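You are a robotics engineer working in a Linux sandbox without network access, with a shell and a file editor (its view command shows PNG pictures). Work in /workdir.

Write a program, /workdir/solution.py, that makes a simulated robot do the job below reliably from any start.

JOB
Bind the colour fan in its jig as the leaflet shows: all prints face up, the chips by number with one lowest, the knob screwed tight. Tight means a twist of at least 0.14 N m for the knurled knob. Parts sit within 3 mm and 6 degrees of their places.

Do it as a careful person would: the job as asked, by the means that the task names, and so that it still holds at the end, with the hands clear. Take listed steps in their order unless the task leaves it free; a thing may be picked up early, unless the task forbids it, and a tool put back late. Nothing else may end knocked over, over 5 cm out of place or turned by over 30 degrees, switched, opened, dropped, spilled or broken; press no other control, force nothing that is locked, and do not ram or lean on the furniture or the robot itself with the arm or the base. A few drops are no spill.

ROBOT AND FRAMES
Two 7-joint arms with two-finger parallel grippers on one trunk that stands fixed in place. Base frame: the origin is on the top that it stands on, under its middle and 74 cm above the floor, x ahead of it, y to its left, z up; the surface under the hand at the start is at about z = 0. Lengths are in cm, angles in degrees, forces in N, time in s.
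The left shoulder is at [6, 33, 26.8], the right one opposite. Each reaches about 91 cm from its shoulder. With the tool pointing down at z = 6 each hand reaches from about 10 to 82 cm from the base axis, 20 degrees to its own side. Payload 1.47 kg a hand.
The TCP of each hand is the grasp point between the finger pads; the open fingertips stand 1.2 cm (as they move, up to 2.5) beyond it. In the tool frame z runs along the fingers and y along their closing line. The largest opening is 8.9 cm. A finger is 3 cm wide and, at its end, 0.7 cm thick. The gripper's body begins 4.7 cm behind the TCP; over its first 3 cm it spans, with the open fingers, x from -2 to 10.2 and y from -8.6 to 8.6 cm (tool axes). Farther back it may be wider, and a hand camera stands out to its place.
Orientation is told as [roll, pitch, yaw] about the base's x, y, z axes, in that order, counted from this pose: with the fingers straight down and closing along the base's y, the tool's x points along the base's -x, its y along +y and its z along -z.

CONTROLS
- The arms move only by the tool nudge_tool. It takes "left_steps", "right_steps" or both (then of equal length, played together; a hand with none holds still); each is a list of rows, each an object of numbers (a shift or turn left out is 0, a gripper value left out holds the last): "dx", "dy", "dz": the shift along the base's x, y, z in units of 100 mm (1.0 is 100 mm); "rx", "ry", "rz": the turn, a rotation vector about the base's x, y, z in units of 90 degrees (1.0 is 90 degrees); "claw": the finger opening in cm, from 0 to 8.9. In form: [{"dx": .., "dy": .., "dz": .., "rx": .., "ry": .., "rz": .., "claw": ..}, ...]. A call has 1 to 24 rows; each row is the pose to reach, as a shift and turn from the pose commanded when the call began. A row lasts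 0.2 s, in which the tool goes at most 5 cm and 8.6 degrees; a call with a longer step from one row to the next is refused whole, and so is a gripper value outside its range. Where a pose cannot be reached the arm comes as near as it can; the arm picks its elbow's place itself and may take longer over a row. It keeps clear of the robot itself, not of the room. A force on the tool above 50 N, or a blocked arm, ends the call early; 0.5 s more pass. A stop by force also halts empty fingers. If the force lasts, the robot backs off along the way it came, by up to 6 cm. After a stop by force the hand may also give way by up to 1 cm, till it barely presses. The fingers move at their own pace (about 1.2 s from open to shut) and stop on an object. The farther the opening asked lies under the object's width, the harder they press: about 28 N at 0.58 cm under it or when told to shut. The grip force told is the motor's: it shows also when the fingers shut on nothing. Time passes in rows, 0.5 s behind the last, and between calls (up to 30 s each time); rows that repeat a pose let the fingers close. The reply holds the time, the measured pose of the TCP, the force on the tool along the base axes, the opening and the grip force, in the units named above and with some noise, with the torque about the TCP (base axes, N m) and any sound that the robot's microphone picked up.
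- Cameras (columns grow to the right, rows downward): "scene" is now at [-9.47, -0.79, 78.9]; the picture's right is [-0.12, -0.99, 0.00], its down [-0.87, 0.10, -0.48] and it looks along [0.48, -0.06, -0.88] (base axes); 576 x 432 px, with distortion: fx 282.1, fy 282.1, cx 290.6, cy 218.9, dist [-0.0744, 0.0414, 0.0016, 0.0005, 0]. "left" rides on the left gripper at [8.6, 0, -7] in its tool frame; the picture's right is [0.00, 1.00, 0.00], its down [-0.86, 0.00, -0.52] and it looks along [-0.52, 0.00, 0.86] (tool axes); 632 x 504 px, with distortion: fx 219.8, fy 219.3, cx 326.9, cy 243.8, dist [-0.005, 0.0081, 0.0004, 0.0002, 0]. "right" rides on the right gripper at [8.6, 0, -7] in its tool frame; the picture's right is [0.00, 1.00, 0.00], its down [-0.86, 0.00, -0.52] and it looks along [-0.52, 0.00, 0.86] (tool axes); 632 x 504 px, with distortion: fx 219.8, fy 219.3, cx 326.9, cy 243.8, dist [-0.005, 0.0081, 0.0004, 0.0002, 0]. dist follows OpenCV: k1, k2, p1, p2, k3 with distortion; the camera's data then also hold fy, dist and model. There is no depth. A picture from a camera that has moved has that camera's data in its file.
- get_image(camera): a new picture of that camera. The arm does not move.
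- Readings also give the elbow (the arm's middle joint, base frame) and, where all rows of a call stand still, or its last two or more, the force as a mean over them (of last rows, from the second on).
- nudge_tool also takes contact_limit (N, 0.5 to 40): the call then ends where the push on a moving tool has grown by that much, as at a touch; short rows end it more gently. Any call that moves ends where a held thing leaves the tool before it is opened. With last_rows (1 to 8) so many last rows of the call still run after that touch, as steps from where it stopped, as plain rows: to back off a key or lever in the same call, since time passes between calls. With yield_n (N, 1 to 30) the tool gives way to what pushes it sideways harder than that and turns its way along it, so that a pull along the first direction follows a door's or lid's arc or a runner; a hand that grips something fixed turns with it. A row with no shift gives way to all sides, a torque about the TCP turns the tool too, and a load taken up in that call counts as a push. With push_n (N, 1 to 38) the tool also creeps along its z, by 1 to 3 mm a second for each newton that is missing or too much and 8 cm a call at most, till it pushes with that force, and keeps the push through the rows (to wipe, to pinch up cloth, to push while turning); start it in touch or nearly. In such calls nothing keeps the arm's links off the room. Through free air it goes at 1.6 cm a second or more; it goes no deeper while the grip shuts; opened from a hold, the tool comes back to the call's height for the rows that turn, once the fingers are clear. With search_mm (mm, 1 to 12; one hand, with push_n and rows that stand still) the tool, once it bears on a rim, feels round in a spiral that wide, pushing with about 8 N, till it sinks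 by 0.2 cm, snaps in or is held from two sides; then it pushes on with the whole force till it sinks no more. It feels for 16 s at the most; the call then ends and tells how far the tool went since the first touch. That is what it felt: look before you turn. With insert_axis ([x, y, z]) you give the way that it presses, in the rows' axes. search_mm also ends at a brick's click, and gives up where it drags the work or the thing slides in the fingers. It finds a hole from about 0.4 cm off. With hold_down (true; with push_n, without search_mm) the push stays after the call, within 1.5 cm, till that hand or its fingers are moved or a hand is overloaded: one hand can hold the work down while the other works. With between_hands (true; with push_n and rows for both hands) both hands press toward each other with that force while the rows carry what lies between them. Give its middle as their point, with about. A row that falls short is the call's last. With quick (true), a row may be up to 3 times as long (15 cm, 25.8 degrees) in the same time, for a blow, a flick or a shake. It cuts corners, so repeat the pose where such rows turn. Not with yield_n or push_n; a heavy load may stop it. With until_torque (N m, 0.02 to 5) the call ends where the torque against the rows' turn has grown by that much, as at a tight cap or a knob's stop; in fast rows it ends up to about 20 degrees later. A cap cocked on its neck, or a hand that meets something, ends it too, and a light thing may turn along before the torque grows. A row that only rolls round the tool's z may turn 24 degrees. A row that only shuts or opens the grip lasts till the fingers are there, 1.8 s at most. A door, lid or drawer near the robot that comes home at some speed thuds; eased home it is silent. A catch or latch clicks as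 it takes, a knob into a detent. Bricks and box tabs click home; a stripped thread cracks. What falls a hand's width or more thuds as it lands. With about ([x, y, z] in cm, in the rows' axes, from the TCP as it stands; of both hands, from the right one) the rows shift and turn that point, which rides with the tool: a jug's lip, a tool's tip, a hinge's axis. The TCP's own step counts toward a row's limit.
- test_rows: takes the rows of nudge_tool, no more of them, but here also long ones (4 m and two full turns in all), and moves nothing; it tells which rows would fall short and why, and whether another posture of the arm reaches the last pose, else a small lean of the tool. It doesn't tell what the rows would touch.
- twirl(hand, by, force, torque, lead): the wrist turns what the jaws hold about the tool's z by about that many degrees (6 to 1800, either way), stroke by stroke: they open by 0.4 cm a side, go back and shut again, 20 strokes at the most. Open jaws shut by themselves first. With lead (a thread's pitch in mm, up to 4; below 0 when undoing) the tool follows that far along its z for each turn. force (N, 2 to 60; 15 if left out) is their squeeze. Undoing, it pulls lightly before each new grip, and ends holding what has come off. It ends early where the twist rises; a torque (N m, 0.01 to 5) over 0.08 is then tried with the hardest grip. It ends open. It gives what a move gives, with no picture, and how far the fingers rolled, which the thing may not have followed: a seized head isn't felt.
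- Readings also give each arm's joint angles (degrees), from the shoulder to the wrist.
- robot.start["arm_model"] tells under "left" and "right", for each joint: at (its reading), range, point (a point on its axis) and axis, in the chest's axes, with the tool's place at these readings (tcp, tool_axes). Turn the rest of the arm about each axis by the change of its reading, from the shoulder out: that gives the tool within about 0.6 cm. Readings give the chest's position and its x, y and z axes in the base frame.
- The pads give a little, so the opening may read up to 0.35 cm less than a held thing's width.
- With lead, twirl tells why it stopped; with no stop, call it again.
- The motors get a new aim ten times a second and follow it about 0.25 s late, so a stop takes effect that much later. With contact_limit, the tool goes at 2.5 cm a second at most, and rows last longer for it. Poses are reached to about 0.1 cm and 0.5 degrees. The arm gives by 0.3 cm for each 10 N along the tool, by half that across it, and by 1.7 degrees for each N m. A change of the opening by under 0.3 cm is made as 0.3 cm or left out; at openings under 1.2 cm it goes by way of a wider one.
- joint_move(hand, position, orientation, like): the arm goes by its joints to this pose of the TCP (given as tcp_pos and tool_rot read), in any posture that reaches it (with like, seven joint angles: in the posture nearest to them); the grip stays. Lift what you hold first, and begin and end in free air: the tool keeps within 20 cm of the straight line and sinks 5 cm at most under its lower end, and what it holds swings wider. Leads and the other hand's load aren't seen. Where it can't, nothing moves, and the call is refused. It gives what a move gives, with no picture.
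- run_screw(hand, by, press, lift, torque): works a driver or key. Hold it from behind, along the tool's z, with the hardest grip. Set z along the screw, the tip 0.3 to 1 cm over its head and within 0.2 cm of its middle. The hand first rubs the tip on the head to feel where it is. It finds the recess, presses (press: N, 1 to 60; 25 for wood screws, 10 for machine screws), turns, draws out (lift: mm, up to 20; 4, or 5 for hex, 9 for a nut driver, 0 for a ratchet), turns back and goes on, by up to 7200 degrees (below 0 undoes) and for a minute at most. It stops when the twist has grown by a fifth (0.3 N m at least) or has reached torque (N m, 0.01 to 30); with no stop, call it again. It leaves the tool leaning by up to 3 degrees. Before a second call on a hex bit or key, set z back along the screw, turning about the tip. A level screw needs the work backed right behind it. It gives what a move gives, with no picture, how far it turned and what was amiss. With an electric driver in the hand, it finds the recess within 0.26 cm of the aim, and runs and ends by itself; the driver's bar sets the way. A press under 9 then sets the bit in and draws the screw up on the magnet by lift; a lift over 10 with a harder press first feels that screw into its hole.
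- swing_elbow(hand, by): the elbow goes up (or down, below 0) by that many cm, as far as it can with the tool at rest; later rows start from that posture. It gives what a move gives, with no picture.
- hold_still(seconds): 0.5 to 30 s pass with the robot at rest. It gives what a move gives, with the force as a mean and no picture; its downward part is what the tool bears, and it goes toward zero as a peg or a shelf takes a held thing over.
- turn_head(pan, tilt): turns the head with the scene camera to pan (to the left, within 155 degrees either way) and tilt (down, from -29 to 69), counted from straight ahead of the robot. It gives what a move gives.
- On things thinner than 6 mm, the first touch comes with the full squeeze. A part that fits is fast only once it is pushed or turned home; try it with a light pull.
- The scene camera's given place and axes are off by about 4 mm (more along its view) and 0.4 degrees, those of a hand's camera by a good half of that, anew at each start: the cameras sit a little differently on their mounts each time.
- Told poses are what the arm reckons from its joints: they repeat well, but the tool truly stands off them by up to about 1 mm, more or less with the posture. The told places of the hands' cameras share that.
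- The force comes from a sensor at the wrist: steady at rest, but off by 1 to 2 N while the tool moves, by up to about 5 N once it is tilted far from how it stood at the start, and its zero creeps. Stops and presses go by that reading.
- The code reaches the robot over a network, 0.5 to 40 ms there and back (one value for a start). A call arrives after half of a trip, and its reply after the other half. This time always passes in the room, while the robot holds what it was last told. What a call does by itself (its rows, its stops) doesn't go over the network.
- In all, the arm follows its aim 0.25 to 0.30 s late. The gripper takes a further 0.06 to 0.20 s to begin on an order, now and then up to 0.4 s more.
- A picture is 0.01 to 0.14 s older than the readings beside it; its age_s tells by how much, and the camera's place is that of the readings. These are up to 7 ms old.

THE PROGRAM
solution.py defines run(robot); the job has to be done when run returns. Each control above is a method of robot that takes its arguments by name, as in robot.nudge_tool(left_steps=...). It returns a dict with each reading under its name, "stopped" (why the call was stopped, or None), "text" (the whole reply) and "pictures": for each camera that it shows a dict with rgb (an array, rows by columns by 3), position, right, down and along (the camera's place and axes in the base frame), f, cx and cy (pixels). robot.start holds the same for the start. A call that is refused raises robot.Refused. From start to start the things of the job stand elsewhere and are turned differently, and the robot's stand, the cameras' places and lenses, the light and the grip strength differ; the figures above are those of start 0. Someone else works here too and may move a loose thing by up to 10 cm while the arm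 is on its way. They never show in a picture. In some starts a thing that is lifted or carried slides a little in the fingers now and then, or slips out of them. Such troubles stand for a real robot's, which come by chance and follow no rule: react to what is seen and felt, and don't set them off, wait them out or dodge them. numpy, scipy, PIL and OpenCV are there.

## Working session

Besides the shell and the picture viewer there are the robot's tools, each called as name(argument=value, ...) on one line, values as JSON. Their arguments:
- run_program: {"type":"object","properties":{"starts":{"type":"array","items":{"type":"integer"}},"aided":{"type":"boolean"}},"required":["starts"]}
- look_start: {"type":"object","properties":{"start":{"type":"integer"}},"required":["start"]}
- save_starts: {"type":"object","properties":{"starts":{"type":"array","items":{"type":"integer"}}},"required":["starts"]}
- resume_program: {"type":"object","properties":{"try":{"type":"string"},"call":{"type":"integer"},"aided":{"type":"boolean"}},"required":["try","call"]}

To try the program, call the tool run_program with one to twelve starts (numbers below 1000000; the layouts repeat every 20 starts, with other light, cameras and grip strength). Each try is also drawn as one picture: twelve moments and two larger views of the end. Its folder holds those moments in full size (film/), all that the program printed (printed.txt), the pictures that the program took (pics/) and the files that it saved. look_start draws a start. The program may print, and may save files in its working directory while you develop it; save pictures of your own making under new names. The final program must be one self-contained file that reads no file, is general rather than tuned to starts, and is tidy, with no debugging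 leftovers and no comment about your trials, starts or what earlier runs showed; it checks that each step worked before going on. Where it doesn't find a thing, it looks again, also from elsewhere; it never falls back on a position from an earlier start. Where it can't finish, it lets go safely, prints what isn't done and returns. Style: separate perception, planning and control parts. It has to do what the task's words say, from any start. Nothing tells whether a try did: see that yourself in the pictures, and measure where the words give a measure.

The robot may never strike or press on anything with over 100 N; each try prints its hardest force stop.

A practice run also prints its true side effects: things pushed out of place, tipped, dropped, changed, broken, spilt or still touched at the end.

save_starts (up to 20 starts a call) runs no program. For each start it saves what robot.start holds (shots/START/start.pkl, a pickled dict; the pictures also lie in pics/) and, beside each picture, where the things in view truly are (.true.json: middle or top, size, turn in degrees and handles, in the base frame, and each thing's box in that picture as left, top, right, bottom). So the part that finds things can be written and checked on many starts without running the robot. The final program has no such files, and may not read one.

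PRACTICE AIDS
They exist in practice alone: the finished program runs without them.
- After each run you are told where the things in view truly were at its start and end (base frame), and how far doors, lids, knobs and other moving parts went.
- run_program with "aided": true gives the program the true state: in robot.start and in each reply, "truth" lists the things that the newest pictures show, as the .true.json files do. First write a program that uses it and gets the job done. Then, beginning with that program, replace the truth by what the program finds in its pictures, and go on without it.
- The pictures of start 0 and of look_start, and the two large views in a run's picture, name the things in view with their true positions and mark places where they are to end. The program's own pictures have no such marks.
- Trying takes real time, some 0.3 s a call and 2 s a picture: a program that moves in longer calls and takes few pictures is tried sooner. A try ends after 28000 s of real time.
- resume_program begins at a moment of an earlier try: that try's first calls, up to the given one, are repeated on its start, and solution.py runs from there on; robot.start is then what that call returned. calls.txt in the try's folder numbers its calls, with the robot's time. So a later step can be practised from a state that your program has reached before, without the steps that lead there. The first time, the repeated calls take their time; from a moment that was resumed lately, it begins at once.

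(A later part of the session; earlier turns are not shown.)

```bash
cd /workdir; ls; wc -l src/*.py; cat build.sh; cat chaos.py
```

```text
__pycache__
build.sh
chaos.py
dev.py
devlog.py
digits.txt
edit.py
expA.py
expB.py
expC.py
expD.py
expE.py
expF.py
expG.py
expH.py
explib.py
geo.py
hl.sh
kin.py
kset.py
lg.py
m0.pkl
m0b.pkl
pics
runs
shots
sl.sh
solution.py
src
src_bak19
sset.pkl
sset.py
st.py
start0
t1.py
t10.py
t11.py
t12.py
t13.py
t14.py
t15.py
t16.py
t17.py
t18.py
t19.py
t2.py
t20.py
t21.py
t22.py
t23.py
t24.py
t25.py
t26.py
t27.py
t28.py
t29.py
t3.py
t30.py
t31.py
t32.py
t33.py
t34.py
t35.pkl
t35.py
t36.py
t37.py
t38.py
t39.py
t4.py
t40.py
t41.py
t42.py
t5.py
t6.py
t7.py
t8.py
t9.py
tools_montage.py
tr.py
v
v.py
vk.py
zoom.py
   81 src/00_head.py
  100 src/10_geometry.py
  326 src/20_view.py
  394 src/30_parts.py
   98 src/35_knob.py
   81 src/50_arm.py
  277 src/55_plan.py
  123 src/70_hand.py
  372 src/80_job.py
 1852 total
#!/bin/bash
# build.sh final | build.sh [extra files]
cd /workdir
if [ "$1" = final ]; then cat src/*.py | grep -v '#dev$' > solution.py
else cat src/*.py devlog.py "$@" > solution.py; fi
python3 -m py_compile solution.py
# ---- development only: makes parts drop ----
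import json as _js
class CH:
    rng=None; plan={}; step=None; chance=1.0; kinds=('chip','cover','post','washer','knob'); dropped=set(); near=0.7
_seed=[0]
_init0=Job.__init__
def _init(self,robot):
    _init0(self,robot); CH.rng=np.random.default_rng(int(abs(self.right.pose[0,3]*1000+self.left.pose[1,3]*77))+_seed[0]); CH.job=self
Job.__init__=_init
_insert0=Job.insert
def _insert(self,step,hand):
    name=step.part.name
    if name not in CH.dropped and any(k in name for k in CH.kinds) and CH.rng.random()<CH.chance:
        CH.dropped.add(name)
        goal=step.place(hand.jig,step.entry+0.6)@inverse(hand.held)
        way=self.way(step,hand,goal); poses=path_through(hand.pose,way,3.5,8.0)
        fine=path_through(way[0],way[1:3],0.25,8.0)
        d=np.array([np.hypot(*(p[:2,3]-goal[:2,3])) for p in fine])
        want=CH.rng.uniform(0.3,9) if CH.rng.random()<CH.near else CH.rng.uniform(0,d.max())
        k=int(np.argmin(abs(d-want))); at=fine[k]
        hand.move(way[0],*([way[1]] if d[k]<np.hypot(*(way[1][:2,3]-goal[:2,3])) else []),at)
        log('CHAOS drop',name,inverse(hand.jig)@hand.pose@hand.held)
        side=hand.side; w=hand.opening
        hand.call('nudge_tool',**{side+'_steps':[{'claw':w+0.9},{}]})
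        hand.call('nudge_tool',**{side+'_steps':[{'claw':max(w-0.5,0)},{}]})
        raise Mishap('CHAOS')
    return _insert0(self,step,hand)
Job.insert=_insert
_TN=dict(zip([s.part.name for s in assembly_steps()],['binding post','back cover']+[c+' chip' for c in 'red orange yellow green teal blue purple pink brown grey silver white'.split()]+['title cover','nylon washer','knurled knob']))
_inspect0=Job.inspect
def _inspect(self,part,guess):
    r=_inspect0(self,part,guess)
    log('RESULT',part.name,inverse(self.room.jig)@r[0],r[1])
    return r
Job.inspect=_inspect
_install0=Job.install
def _install(self,step):
    n=_N[0]; t=self.readings['clock']
    import io,contextlib
    b=io.StringIO()
    try:
        with contextlib.redirect_stdout(b): _install0(self,step)
    finally:
        L=[l.split(': ')[1][:12] for l in b.getvalue().split('\n') if l]
        if len(L)>1 or _N[0]-n>60: print(step.part.name,_N[0]-n,'calls',*L,sep='|')
Job.install=_install
```

```bash
cd /workdir; cat src/00_head.py src/10_geometry.py src/20_view.py
```

```text
"""Binds the colour fan: post, back cover, chips 1 to 12, title cover, washer, knob."""

from contextlib import suppress
from functools import cached_property
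from itertools import chain, product

import cv2
import numpy as np
from scipy.optimize import least_squares
from scipy.spatial.transform import Rotation

# All lengths are in cm, angles in degrees.

# The gripper: openings, and how far the fingertips then stand beyond the TCP.
FINGER_ARC = ((0.0, 2.0, 3.6, 5.0, 6.0, 7.0, 8.9), (2.48, 2.53, 2.47, 2.31, 2.13, 1.9, 1.26))
PAD_WIDTH, PAD_TIP = 3.0, 2.5

# Heights of what a part can rest on.
TABLE_TOP, PLATE_TOP, RACK_TOP, WASHER_REST, RAIL_TOP = 0.0, 1.0, 1.2, 1.9, 2.0

# The jig, from the middle of its plate with x toward the guides.
POCKET_X, POCKET_FLOOR, BED_TOP, GUIDE_X, GUIDE_TOP = -4.25, 1.5, 2.0, 4.2, 6.0
STRIP_X, LEAFLET_X = -0.25, 20.5

# The parts.
STRIP_WIDTH, STRIP_HOLE_X, CHIP_THICKNESS, COVER_THICKNESS = 3.6, -4.0, 0.24, 0.3
POST_HEAD, POST_HEAD_HEIGHT, POST_WIDTH, POST_SHOULDER, POST_LENGTH = 1.6, 0.4, 0.8, 4.4, 5.5
WASHER_WIDTH, WASHER_THICKNESS, HOLE_WIDTH = 2.2, 0.4, 0.9
KNOB_WIDTH, KNOB_HEIGHT, THREAD_PITCH_MM = 2.4, 1.35, 1.25
POST_TOP = POCKET_FLOOR + POST_LENGTH

# Heights of the TCP on its way and of the underside of what it carries; limits of the arms.
TRAVEL_HEIGHT, CARRY_HEIGHT = 14.0, 7.8
JOINT_SLACK, LEFT_LIMIT, TRUNK_RADIUS = 6.0, 51.0, 11.0

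# The places (ahead of the jig and to either side of it) from which the table is searched.
OVERVIEWS = ((-3, 21), (6, 25), (9, 0), (11, 14), (-7, 12), (-7, 33), (13, 36), (3, 45))

# The twist (N m) that the knob is tightened with; 0.14 counts as tight.
KNOB_TWIST = 0.2

# How often a part is handled before the job is given up; the push (N) with which it is dragged.
ATTEMPTS, DRAG_FORCE = 24, 4.0

# The change of colour per pixel that makes a clear edge; how much larger a strip looks than it is.
EDGE_STRENGTH, EDGE_BLOOM = 4.0, 0.035

WOOD, STEEL, PAPER, INK = (130, 104, 78), (165, 163, 163), (228, 228, 228), (45, 46, 48)
CREAM, STRIPE_GREEN, PLATE_BLUE = (232, 220, 178), (60, 102, 92), (92, 103, 112)
CHIP_COLOURS = ((173, 55, 52), (210, 114, 55), (221, 187, 46), (62, 116, 68), (48, 132, 139), (58, 80, 164),
                (91, 62, 132), (214, 141, 169), (112, 80, 62), (89, 91, 98), (166, 169, 178), (217, 219, 223))

# The numbers on the chips' labels, in cells of 0.15 cm.
NUMBERS = """
......++.... ....++++.... ....+++..... .....++++... ...++++++... .....++.....
....+##+.... ...+####+... ...+####+... ....+###+... ...#####+... ...+####+...
....###+.... ...###+##... ...##+##+... ....+###+... ...##++++... ...##++##...
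....+##+.... ...##++##... ...##.+##... ....####+... ...##+...... ...##+.#+...
.....+#+.... ...##++##... .....+##+... ....#+##+... ...#####.... ...##+......
.....+##.... ......+#+... .....+##.... ...+#+##+... ...##+##+... ...##+##+...
.....+##.... .....+##+... .....+##+... ...+#.##+... ...++.+##... ...######...
.....+##.... .....##+.... ......+#+... ...##.##+... ......+##... ...##++##...
.....+##.... ....+#+..... ...##.+##... ...##+##+... ...##.+##... ...##++##...
.....+#+.... ...+##+..... ...##.+#+... ..+######... ...##++##... ...##++##...
.....+#+.... ...#####+... ...#####+... ...+++##+... ...#####+... ...#####+...
.....+#+.... ...######... ...+###+.... ......+#+... ...+####.... ...+####+...
...++++++... .....++..... .....++..... ..++...+++.. ...+++..++.. ..++...++...
...######... ...+####+... ....####+... .+##+.####+. ..+##+.+##.. .+##..####+.
...+++###... ...##+###... ...+##+#+... +###++##+##. .+###++###.. +###++##+##.
......##+... ...##.+##... ...##+.##... ++##+##+.##. .++##+++##.. ++##++#+.##+
.....+##.... ...##++#+... ...##+.##... ..##+##+.##. ...##+.+##.. ..##++#+.##+
.....##+.... ...+####+... ...##++##... ..##+##+.##. ...##+.+##.. ..##+...+##.
.....##+.... ...#####+... ...+#####... ..##+##+.##. ...##+.+##.. ..##....##+.
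....+##..... ...##.+##... ....+++##... ..##+##+.##. ...##+.+##.. ..##...+##..
....##+..... ...##.+##... .......##... ..##+##+.##. ...##+.+##.. ..##..+##...
....##+..... ...##++##... ...+#++##... ..##+##+.##. ...##+.+##.. ..##+.##+...
...+##+..... ...#####+... ...+####+... ..##++#####. ...##+.+##.. ..##.+##+++.
...+##...... ....####.... ....####.... ..##+.+###+. ...##+.+##.. ..##.+#####+
"""


# =============================================================================
# Geometry
# =============================================================================

UP = np.array([0.0, 0.0, 1.0])
TOOL_DOWN = np.diag([-1.0, 1.0, -1.0])


def unit(v):
    v = np.asarray(v, float)
    return v / np.maximum(np.linalg.norm(v, axis=-1, keepdims=True), 1e-9)


def frame(position=(0, 0, 0), axes=None):
    """A 4 x 4 pose."""
    pose = np.eye(4)
    pose[:3, 3] = position
    if axes is not None:
        pose[:3, :3] = axes
    return pose


def spin(x=0.0, y=0.0, z=0.0):
    """The rotation matrix of a rotation vector in degrees."""
    return cv2.Rodrigues(np.radians([float(x), float(y), float(z)]))[0]


def level(x, y, z, heading=0.0):
    return frame((x, y, z), spin(z=heading))


def offset(values):
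    """The pose of a shift (three values) and a rotation vector (three values)."""
    return frame(values[:3], spin(*values[3:6]))


def shifted(pose, by):
    return frame(pose[:3, 3] + by, pose[:3, :3])


def raised(pose, height):
    return frame((pose[0, 3], pose[1, 3], height), pose[:3, :3])


def apply(pose, points):
    return np.asarray(points, float) @ pose[:3, :3].T + pose[:3, 3]


def lowest(pose, points):
    return float(apply(pose, points)[:, 2].min())


def inverse(pose):
    return frame(-pose[:3, 3] @ pose[:3, :3], pose[:3, :3].T)


def turn_between(a, b):
    """The rotation vector (degrees, base axes) that turns pose a into pose b."""
    return Rotation.from_matrix(b[:3, :3] @ a[:3, :3].T).as_rotvec(degrees=True)


def distance(a, b):
    return float(np.linalg.norm(a[:3, 3] - b[:3, 3]))


def between(a, b, share):
    return frame(a[:3, 3] + share * (b[:3, 3] - a[:3, 3]),
                 spin(*(share * turn_between(a, b))) @ a[:3, :3])


def heading(pose):
    return bearing(pose[:3, 0])


def tilt(pose):
    return float(np.degrees(np.arccos(np.clip(pose[2, 2], -1, 1))))


def bearing(vector):
    return float(np.degrees(np.arctan2(vector[1], vector[0])))


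def wrapped(angle, period=360.0):
    return (angle + period / 2) % period - period / 2


def tool_axes(yaw, lean=0.0):
    """Fingers down. The camera stands toward `yaw`; with `lean` the wrist leans toward it."""
    return spin(z=yaw + 180) @ spin(y=-lean) @ TOOL_DOWN


def box(xs, ys, zs):
    return np.array([(x, y, z) for x in xs for y in ys for z in zs], float)


def fingertip_depth(opening):
    """How far the fingertips stand beyond the TCP; they move on arcs."""
    return float(np.interp(opening, *FINGER_ARC))


# =============================================================================
# Perception: pictures, and fitting of known outlines to them
# =============================================================================

def tone(colours):
    return np.log(np.asarray(colours, np.float32) + 15)


class View:
    """One picture with its camera. `mount` corrects the told pose of the camera."""

    def __init__(self, picture, mount=None):
        self.rgb = np.ascontiguousarray(picture["rgb"])
        self.pixels = self.rgb.astype(np.float32)
        u, _, vt = np.linalg.svd(np.array([picture[k] for k in ("right", "down", "along")]).T)
        self.told = frame(picture["position"], u @ vt)
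        self.pose = self.told if mount is None else self.told @ mount
        self.focal = np.array([picture["f"], picture.get("fy", picture["f"])])
        self.centre = np.array([picture["cx"], picture["cy"]])
        self.lens = np.array(picture.get("dist", np.zeros(5)), float)
        self.free = np.ones(self.rgb.shape[:2], np.uint8)
        self.brightness = float(np.median(self.pixels[:300:4, ::4]))
        self.tool = None

    def ride_on(self, tool, opening, margin=5):
        """Marks what the gripper that carries the camera hides."""
        self.tool = tool
        for corners in gripper_hulls(opening):
            self.cover(apply(tool, corners), margin)
        return self

    @property
    def eye(self):
        return self.pose[:3, 3]

    @cached_property
    def tones(self):
        """The smoothed picture in a scale on which light and shade only add a constant."""
        return tone(cv2.GaussianBlur(self.pixels, (0, 0), 1.0) * WOOD[1] / self.brightness)

    @cached_property
    def brass(self):
        """The contours of what has the colour of brass."""
        red, green, blue = np.moveaxis(cv2.GaussianBlur(self.pixels, (0, 0), 0.8) + 1, -1, 0)
        free = self.free > 0
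        cast = 0.78 / min(np.median((blue / green)[free]), 0.9)
        # Colour bleeds from bright spots into the dark beside them.
        bleed = np.maximum(0.2 * cv2.dilate(green, np.ones((7, 7))), 0.14 * self.brightness)
        yellowness = (green - cast * blue) / (green + bleed)
        mask = (yellowness > 0.31) & (green > 0.45 * red) & free
        mask = cv2.morphologyEx(mask.astype(np.uint8), cv2.MORPH_OPEN, np.ones((3, 3)))
        gleam = (green > 0.92 * red) & (red > 235) & (yellowness > 0.03)
        mask[gleam & (cv2.dilate(mask, np.ones((9, 9))) > 0)] = 1
        mask = cv2.morphologyEx(mask, cv2.MORPH_CLOSE, np.ones((3, 3)))
        mask = cv2.morphologyEx(mask, cv2.MORPH_OPEN, cv2.getStructuringElement(cv2.MORPH_ELLIPSE, (5, 5)))
        contours = cv2.findContours(mask, cv2.RETR_EXTERNAL, cv2.CHAIN_APPROX_NONE)[0]
        return [contour[:, 0].astype(float) for contour in contours if cv2.contourArea(contour) > 25]

    def project(self, points, pose=None):
        pose = self.pose if pose is None else pose
        local = (np.asarray(points, float) - pose[:3, 3]) @ pose[:3, :3]
        depth = np.maximum(local[..., 2], 0.2)
        x, y = np.clip(local[..., 0] / depth, -3, 3), np.clip(local[..., 1] / depth, -3, 3)
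        k1, k2, p1, p2, k3 = self.lens
        r2 = np.minimum(x * x + y * y, 4.0)
        gain = 1 + r2 * (k1 + r2 * (k2 + r2 * k3))
        bent = np.stack([x * gain + 2 * p1 * x * y + p2 * (r2 + 2 * x * x),
                         y * gain + 2 * p2 * x * y + p1 * (r2 + 2 * y * y)], -1)
        return bent * self.focal + self.centre

    def ray(self, pixel):
        matrix = np.array([[self.focal[0], 0, self.centre[0]], [0, self.focal[1], self.centre[1]], [0, 0, 1]])
        x, y = cv2.undistortPoints(np.array(pixel, float).reshape(1, 1, 2), matrix, self.lens).ravel()
        return unit(self.pose[:3, :3] @ [x, y, 1.0])

    def on_plane(self, pixel, height):
        ray = self.ray(pixel)
        return self.eye + ray * (height - self.eye[2]) / min(ray[2], -0.05)

    def facing(self, pose):
        """The cosine of the angle at which the plane z = 0 of a pose is seen."""
        return float(pose[:3, 2] @ unit(self.eye - pose[:3, 3]))

    def cover(self, corners, margin=2):
        """Marks what the convex body with these corners hides."""
        hull = cv2.convexHull(self.project(corners).round().astype(np.int32))
        cv2.fillConvexPoly(self.free, hull, 0)
        cv2.polylines(self.free, [hull], True, 0, 2 * margin)

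    def shows(self, pixels, border=3):
        rows, cols = self.free.shape
        u, v = np.moveaxis(np.round(pixels).astype(int), -1, 0)
        inside = (u >= border) & (u < cols - border) & (v >= border) & (v < rows - border)
        return inside & (self.free[np.clip(v, 0, rows - 1), np.clip(u, 0, cols - 1)] > 0)

    def sample(self, pixels, image=None):
        image = self.pixels if image is None else image
        grid = np.asarray(pixels, np.float32)
        flat = grid.reshape(-1, grid.shape[-2], 2) if grid.ndim > 2 else grid[None]
        values = cv2.remap(image, flat, None, cv2.INTER_LINEAR, borderMode=cv2.BORDER_REPLICATE)
        return values.reshape(grid.shape[:-1] + image.shape[2:])

    def colours(self, points):
        """The colours at those of the points that the picture shows."""
        pixels = self.project(points).reshape(-1, 2)
        return self.sample(pixels)[self.shows(pixels)]

    def flatten(self, pose, xs, ys):
        """The plane z = 0 of a pose as a picture (rows along x), and where it is seen."""
        x, y = np.meshgrid(xs, ys, indexing="ij")
        pixels = self.project(apply(pose, np.stack([x, y, 0 * x], -1)))
        return self.sample(pixels), self.shows(pixels)


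def gripper_hulls(opening):
    """Convex bodies (tool frame) that cover the gripper in its own camera."""
    half, tip = opening / 2, fingertip_depth(opening)
    hulls = [box((-4, 3.75), (-4.6, 4.6), (-6.4, -5.0))]
    for side in (-1, 1):
        knuckle = box((-1.5, 1.5), (side * (half + 0.2), side * (half + 2.6)), (tip - 5.4, tip - 3.3))
        pad = box((-1.5, 1.5), (side * half, side * (half + 0.7)), (tip - 3.7, tip))
        root = box((-1.5, 2.0), (side * 1.5, side * 7.5), (-7.5, -6.0))
        hulls += [pad, np.vstack([box((-1.5, 1.5), (side * (half + 0.7),), (tip,)), knuckle]),
                  np.vstack([knuckle, root])]
    return hulls


class Outline:
    """Edge points of a part with their tangents.

    `walls` is the depth of the wall beneath an edge; below zero, the edge is the foot of a wall.
    A point with a radius lies on the axis of a round piece and stands for one of its flanks.
    """

    def __init__(self, points, tangents, walls=0.0, radii=0.0):
        self.points = points
        self.tangents = np.broadcast_to(tangents, points.shape)
        self.walls, self.radii = (np.broadcast_to(np.asarray(v, float), len(points)) for v in (walls, radii))

    def __add__(self, other):
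        return Outline(*(np.concatenate([getattr(self, k), getattr(other, k)])
                         for k in ("points", "tangents", "walls", "radii")))

    @staticmethod
    def line(a, b, z, wall, count):
        a, b = np.array([*a, z], float), np.array([*b, z], float)
        return Outline(a + (np.arange(count)[:, None] + 1) / (count + 1) * (b - a), unit(b - a), wall)

    @staticmethod
    def rectangle(x0, x1, y0, y1, z, wall, counts):
        corners = [(x0, y0), (x1, y0), (x1, y1), (x0, y1), (x0, y0)]
        sides = [Outline.line(corners[k], corners[k + 1], z, wall, counts[k % 2]) for k in range(4)]
        return sum(sides[1:], sides[0])

    @staticmethod
    def arc(x, y, z, radius, wall, count, start=0.0, end=360.0):
        """Counterclockwise for a rim, clockwise for a hole."""
        angles = np.radians(start + (end - start) * (np.arange(count) + 0.5) / count)
        cos, sin = np.cos(angles), np.sin(angles)
        return Outline(np.stack([x + radius * cos, y + radius * sin, z + 0 * cos], -1),
                       np.sign(end - start) * np.stack([-sin, cos, 0 * cos], -1), wall)

    @staticmethod
    def flanks(z0, z1, radius, count):
        points = np.outer(np.linspace(z0, z1, count), UP)
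        return Outline(points, UP, 0, radius) + Outline(points, UP, 0, -radius)

    def grown(self, by):
        return Outline(self.points + by * np.cross(self.tangents, UP), self.tangents, self.walls)

    def with_feet(self):
        return self + Outline(self.points - self.walls[:, None] * UP, self.tangents, -self.walls)

    def seen(self, view, pose, camera=None):
        """Pixels, normals and uncertainty (infinite if hidden). A wall that shows blurs its edge."""
        points, tangents = apply(pose, self.points), self.tangents @ pose[:3, :3].T
        if self.radii.any():
            points = points + self.radii[:, None] * unit(np.cross(tangents, points - view.eye))
        pixels, ahead, foot = view.project(
            [points, points + 0.02 * tangents, points - self.walls[:, None] * pose[:3, 2]], camera)
        normals = unit(ahead - pixels)[:, ::-1] * (-1, 1)
        wall = np.maximum(np.sign(self.walls) * np.sum((foot - pixels) * normals, -1), 0)
        blurred = 0.6 * wall * np.exp(-(wall / 2.5) ** 2) * (self.walls > 0)
        sigma = np.where(self.walls < 0, np.where(wall > 2.5, 0.5, np.inf), np.hypot(0.4, 0.4 * np.minimum(wall, 3.0)))
        return pixels + blurred[:, None] * normals, normals, sigma


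def nearest_edges(view, pixels, normals, reach):
    """For each pixel the way along its normal to the clearest edge close by, and its strength.

    An edge that runs askew counts for less.
    """
    steps = np.arange(-reach - 1.5, reach + 1.6, 0.5)
    across = normals[:, ::-1] * (-1, 1)
    grid = pixels[:, None] + steps[:, None] * normals[:, None]
    before, through, after = (view.sample(grid + k * across[:, None]) for k in (-1.2, 0, 1.2))
    profile = (before + through + after) / 3
    slope = np.linalg.norm(profile[:, 4:] + profile[:, 3:-1] - profile[:, 1:-3] - profile[:, :-4], axis=-1) / 3
    askew = np.linalg.norm(after - before, axis=-1)[:, 3:-3] / 2.4
    left, middle, right, ways = slope[:, :-2], slope[:, 1:-1], slope[:, 2:], steps[3:-3]
    strength = np.where((middle >= left) & (middle >= right), np.maximum(middle - 1.2 * askew, 0), 0)
    pick = np.arange(len(pixels)), (strength * np.exp(-0.5 * (ways / (0.7 * reach)) ** 2)).argmax(1)
    bend = np.maximum(2 * middle[pick] - left[pick] - right[pick], 1e-6)
    return ways[pick[1]] + np.clip(0.25 * (right[pick] - left[pick]) / bend, -0.25, 0.25), strength[pick]


def fit_edges(views, predict, spread, reaches=(6, 4, 2.5, 2), start=None):
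    """Finds the values (near zero, by `spread`) at which predict(values, view) lies on edges.

    Returns them with the share of the visible outline that lies on an edge.
    """
    spread = np.asarray(spread, float)
    values = np.zeros(len(spread)) if start is None else np.array(start, float)
    free = np.flatnonzero(spread > 0)
    for reach in reaches:
        misses, strengths, sigmas, slopes = [], [], [], []
        for view in views:
            pixels, normals, sigma = predict(values, view)
            keep = view.shows(pixels) & np.isfinite(sigma)
            if not keep.any():
                continue
            miss, strength = nearest_edges(view, pixels[keep], normals[keep], reach)
            moved = [predict(values + 1e-3 * np.eye(len(values))[k], view)[0] for k in free]
            slopes.append(np.sum((np.array(moved) - pixels) * normals, -1).T[keep] / 1e-3)
            misses.append(miss)
            strengths.append(strength)
            sigmas.append(sigma[keep])
        if sum(map(len, misses)) < 8:
            return values, 0.0
        miss, strength, sigma, slope = map(np.concatenate, (misses, strengths, sigmas, slopes))
        clear = strength ** 2 / (strength ** 2 + EDGE_STRENGTH ** 2)
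        step = np.zeros(len(free))
        for tolerance in np.geomspace(reach, max(0.2 * reach, 0.5), 6):
            weight = clear / sigma ** 2 / (1 + ((miss - slope @ step) / tolerance) ** 2) ** 2
            step = np.linalg.solve((slope.T * weight) @ slope + np.diag(spread[free] ** -2.0),
                                   (slope.T * weight) @ miss - values[free] / spread[free] ** 2)
        values[free] += step
    on_edge = (np.abs(miss - slope @ step) < 0.6 + sigma) & (strength > 0.5 * EDGE_STRENGTH)
    return values, float(on_edge.mean())


def fit_pose(views, outline, pose, spread, reaches=(5, 3.5, 2.5, 2), tries=1, enough=0.88, judge=None):
    """Refines a pose; `spread` tells how far it may shift and turn along its own axes.

    Further tries begin at scattered poses, until the fit is good enough. `judge` gives a factor
    on the quality of a fitted pose.
    """
    scatter = np.random.default_rng(0).normal(size=(tries, 6)) * spread
    scatter[0] = 0
    best, best_quality = pose, -1.0
    for start in scatter:
        values, quality = fit_edges(views, lambda v, view: outline.seen(view, pose @ offset(v)), spread, reaches, start)
        if judge is not None:
            quality *= judge(pose @ offset(values))
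        if quality > best_quality + 0.02:
            best, best_quality = pose @ offset(values), quality
        if best_quality >= enough:
            break
    return best, best_quality


def evolve(rate, spread, count):
    """A few unlike sets of values (near zero, by `spread`) that rate highest, by random search."""
    random, spread = np.random.default_rng(0), np.asarray(spread, float)
    values = random.normal(size=(20000, len(spread))) * spread
    for kept, reach in zip((600, 400, 250, 150, 100, 60, 40), np.geomspace(0.25, 0.03, 7)):
        parents = values[np.argsort(-rate(values))[:kept]]
        broods = parents[:, None] + random.normal(size=(kept, 24, len(spread))) * spread * reach
        broods[:, 0] = parents
        values = broods[np.arange(kept), rate(broods.reshape(-1, len(spread))).reshape(kept, -1).argmax(1)]
    best = []
    for candidate in values[np.argsort(-rate(values))]:
        if len(best) < count and all(np.linalg.norm((candidate - other) / spread) > 0.5 for other in best):
            best.append(candidate)
    return best


class Pattern:
    """How something flat looks from above, to search pictures for it."""

    def __init__(self, length, width, cell, ground, layers, shade=lambda colours: colours):
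        """`layers` lists (shape, colour); a shape tells for x and y whether they lie in it.

        `shade` turns colours into the values that are compared.
        """
        counts = [2 * round(size / cell / 2) + 1 for size in (length, width)]
        x, y = np.meshgrid(*((np.arange(4 * n) - 2 * n + 0.5) * cell / 4 for n in counts), indexing="ij")
        image = np.full(x.shape + (3,), ground, np.float32)
        for shape, colour in layers:
            image[shape(x, y)] = colour
        self.cell, self.shade = cell, shade
        self.image = cv2.GaussianBlur(shade(cv2.resize(image, counts[::-1], interpolation=cv2.INTER_AREA)), (0, 0), 0.7)

    def search(self, view, height, headings, count):
        """The level poses at this height where the picture is most like the pattern."""
        half = int(min(1.15 * (view.eye[2] - height) + 6, 45.0) / self.cell)
        centre = view.on_plane(view.centre - (0, 50), height)[:2]
        span = np.arange(-half, half + 1) * self.cell
        flat, seen = view.flatten(level(*centre, height), span, span)
        flat[~seen] = np.median(flat[seen], 0)
        flat = cv2.GaussianBlur(self.shade(flat), (0, 0), 0.6)
        # A fine chequer keeps faint shadows from scoring as well as real contrast.
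        chequer = (np.indices(flat.shape)[:2].sum(0) % 2 * 12).astype(np.float32)
        margin = np.array(self.image.shape[:2]) // 2
        peaks = []
        for angle in headings:
            turned = cv2.warpAffine(flat, cv2.getRotationMatrix2D((half, half), -angle, 1), seen.shape)
            score = cv2.matchTemplate(turned + chequer, self.image, cv2.TM_CCOEFF_NORMED)
            for cell in np.argwhere((score == cv2.dilate(score, np.ones((9, 9)))) & (score > 0.3)):
                place = centre + spin(z=angle)[:2, :2] @ (cell + margin - half) * self.cell
                peaks.append((score[tuple(cell)], *place, angle))
        poses = []
        for _, x, y, angle in sorted(peaks, reverse=True):
            if len(poses) < count and all(np.hypot(*(pose[:2, 3] - (x, y))) > 1.5 for pose in poses):
                poses.append(level(x, y, height, angle))
        return poses


def patch(x0, x1, y0, y1):
    return lambda x, y: (x0 < x) & (x < x1) & (y0 < y) & (y < y1)


def disc(diameter, centre=0.0):
    return lambda x, y: np.hypot(x - centre, y) < diameter / 2
```

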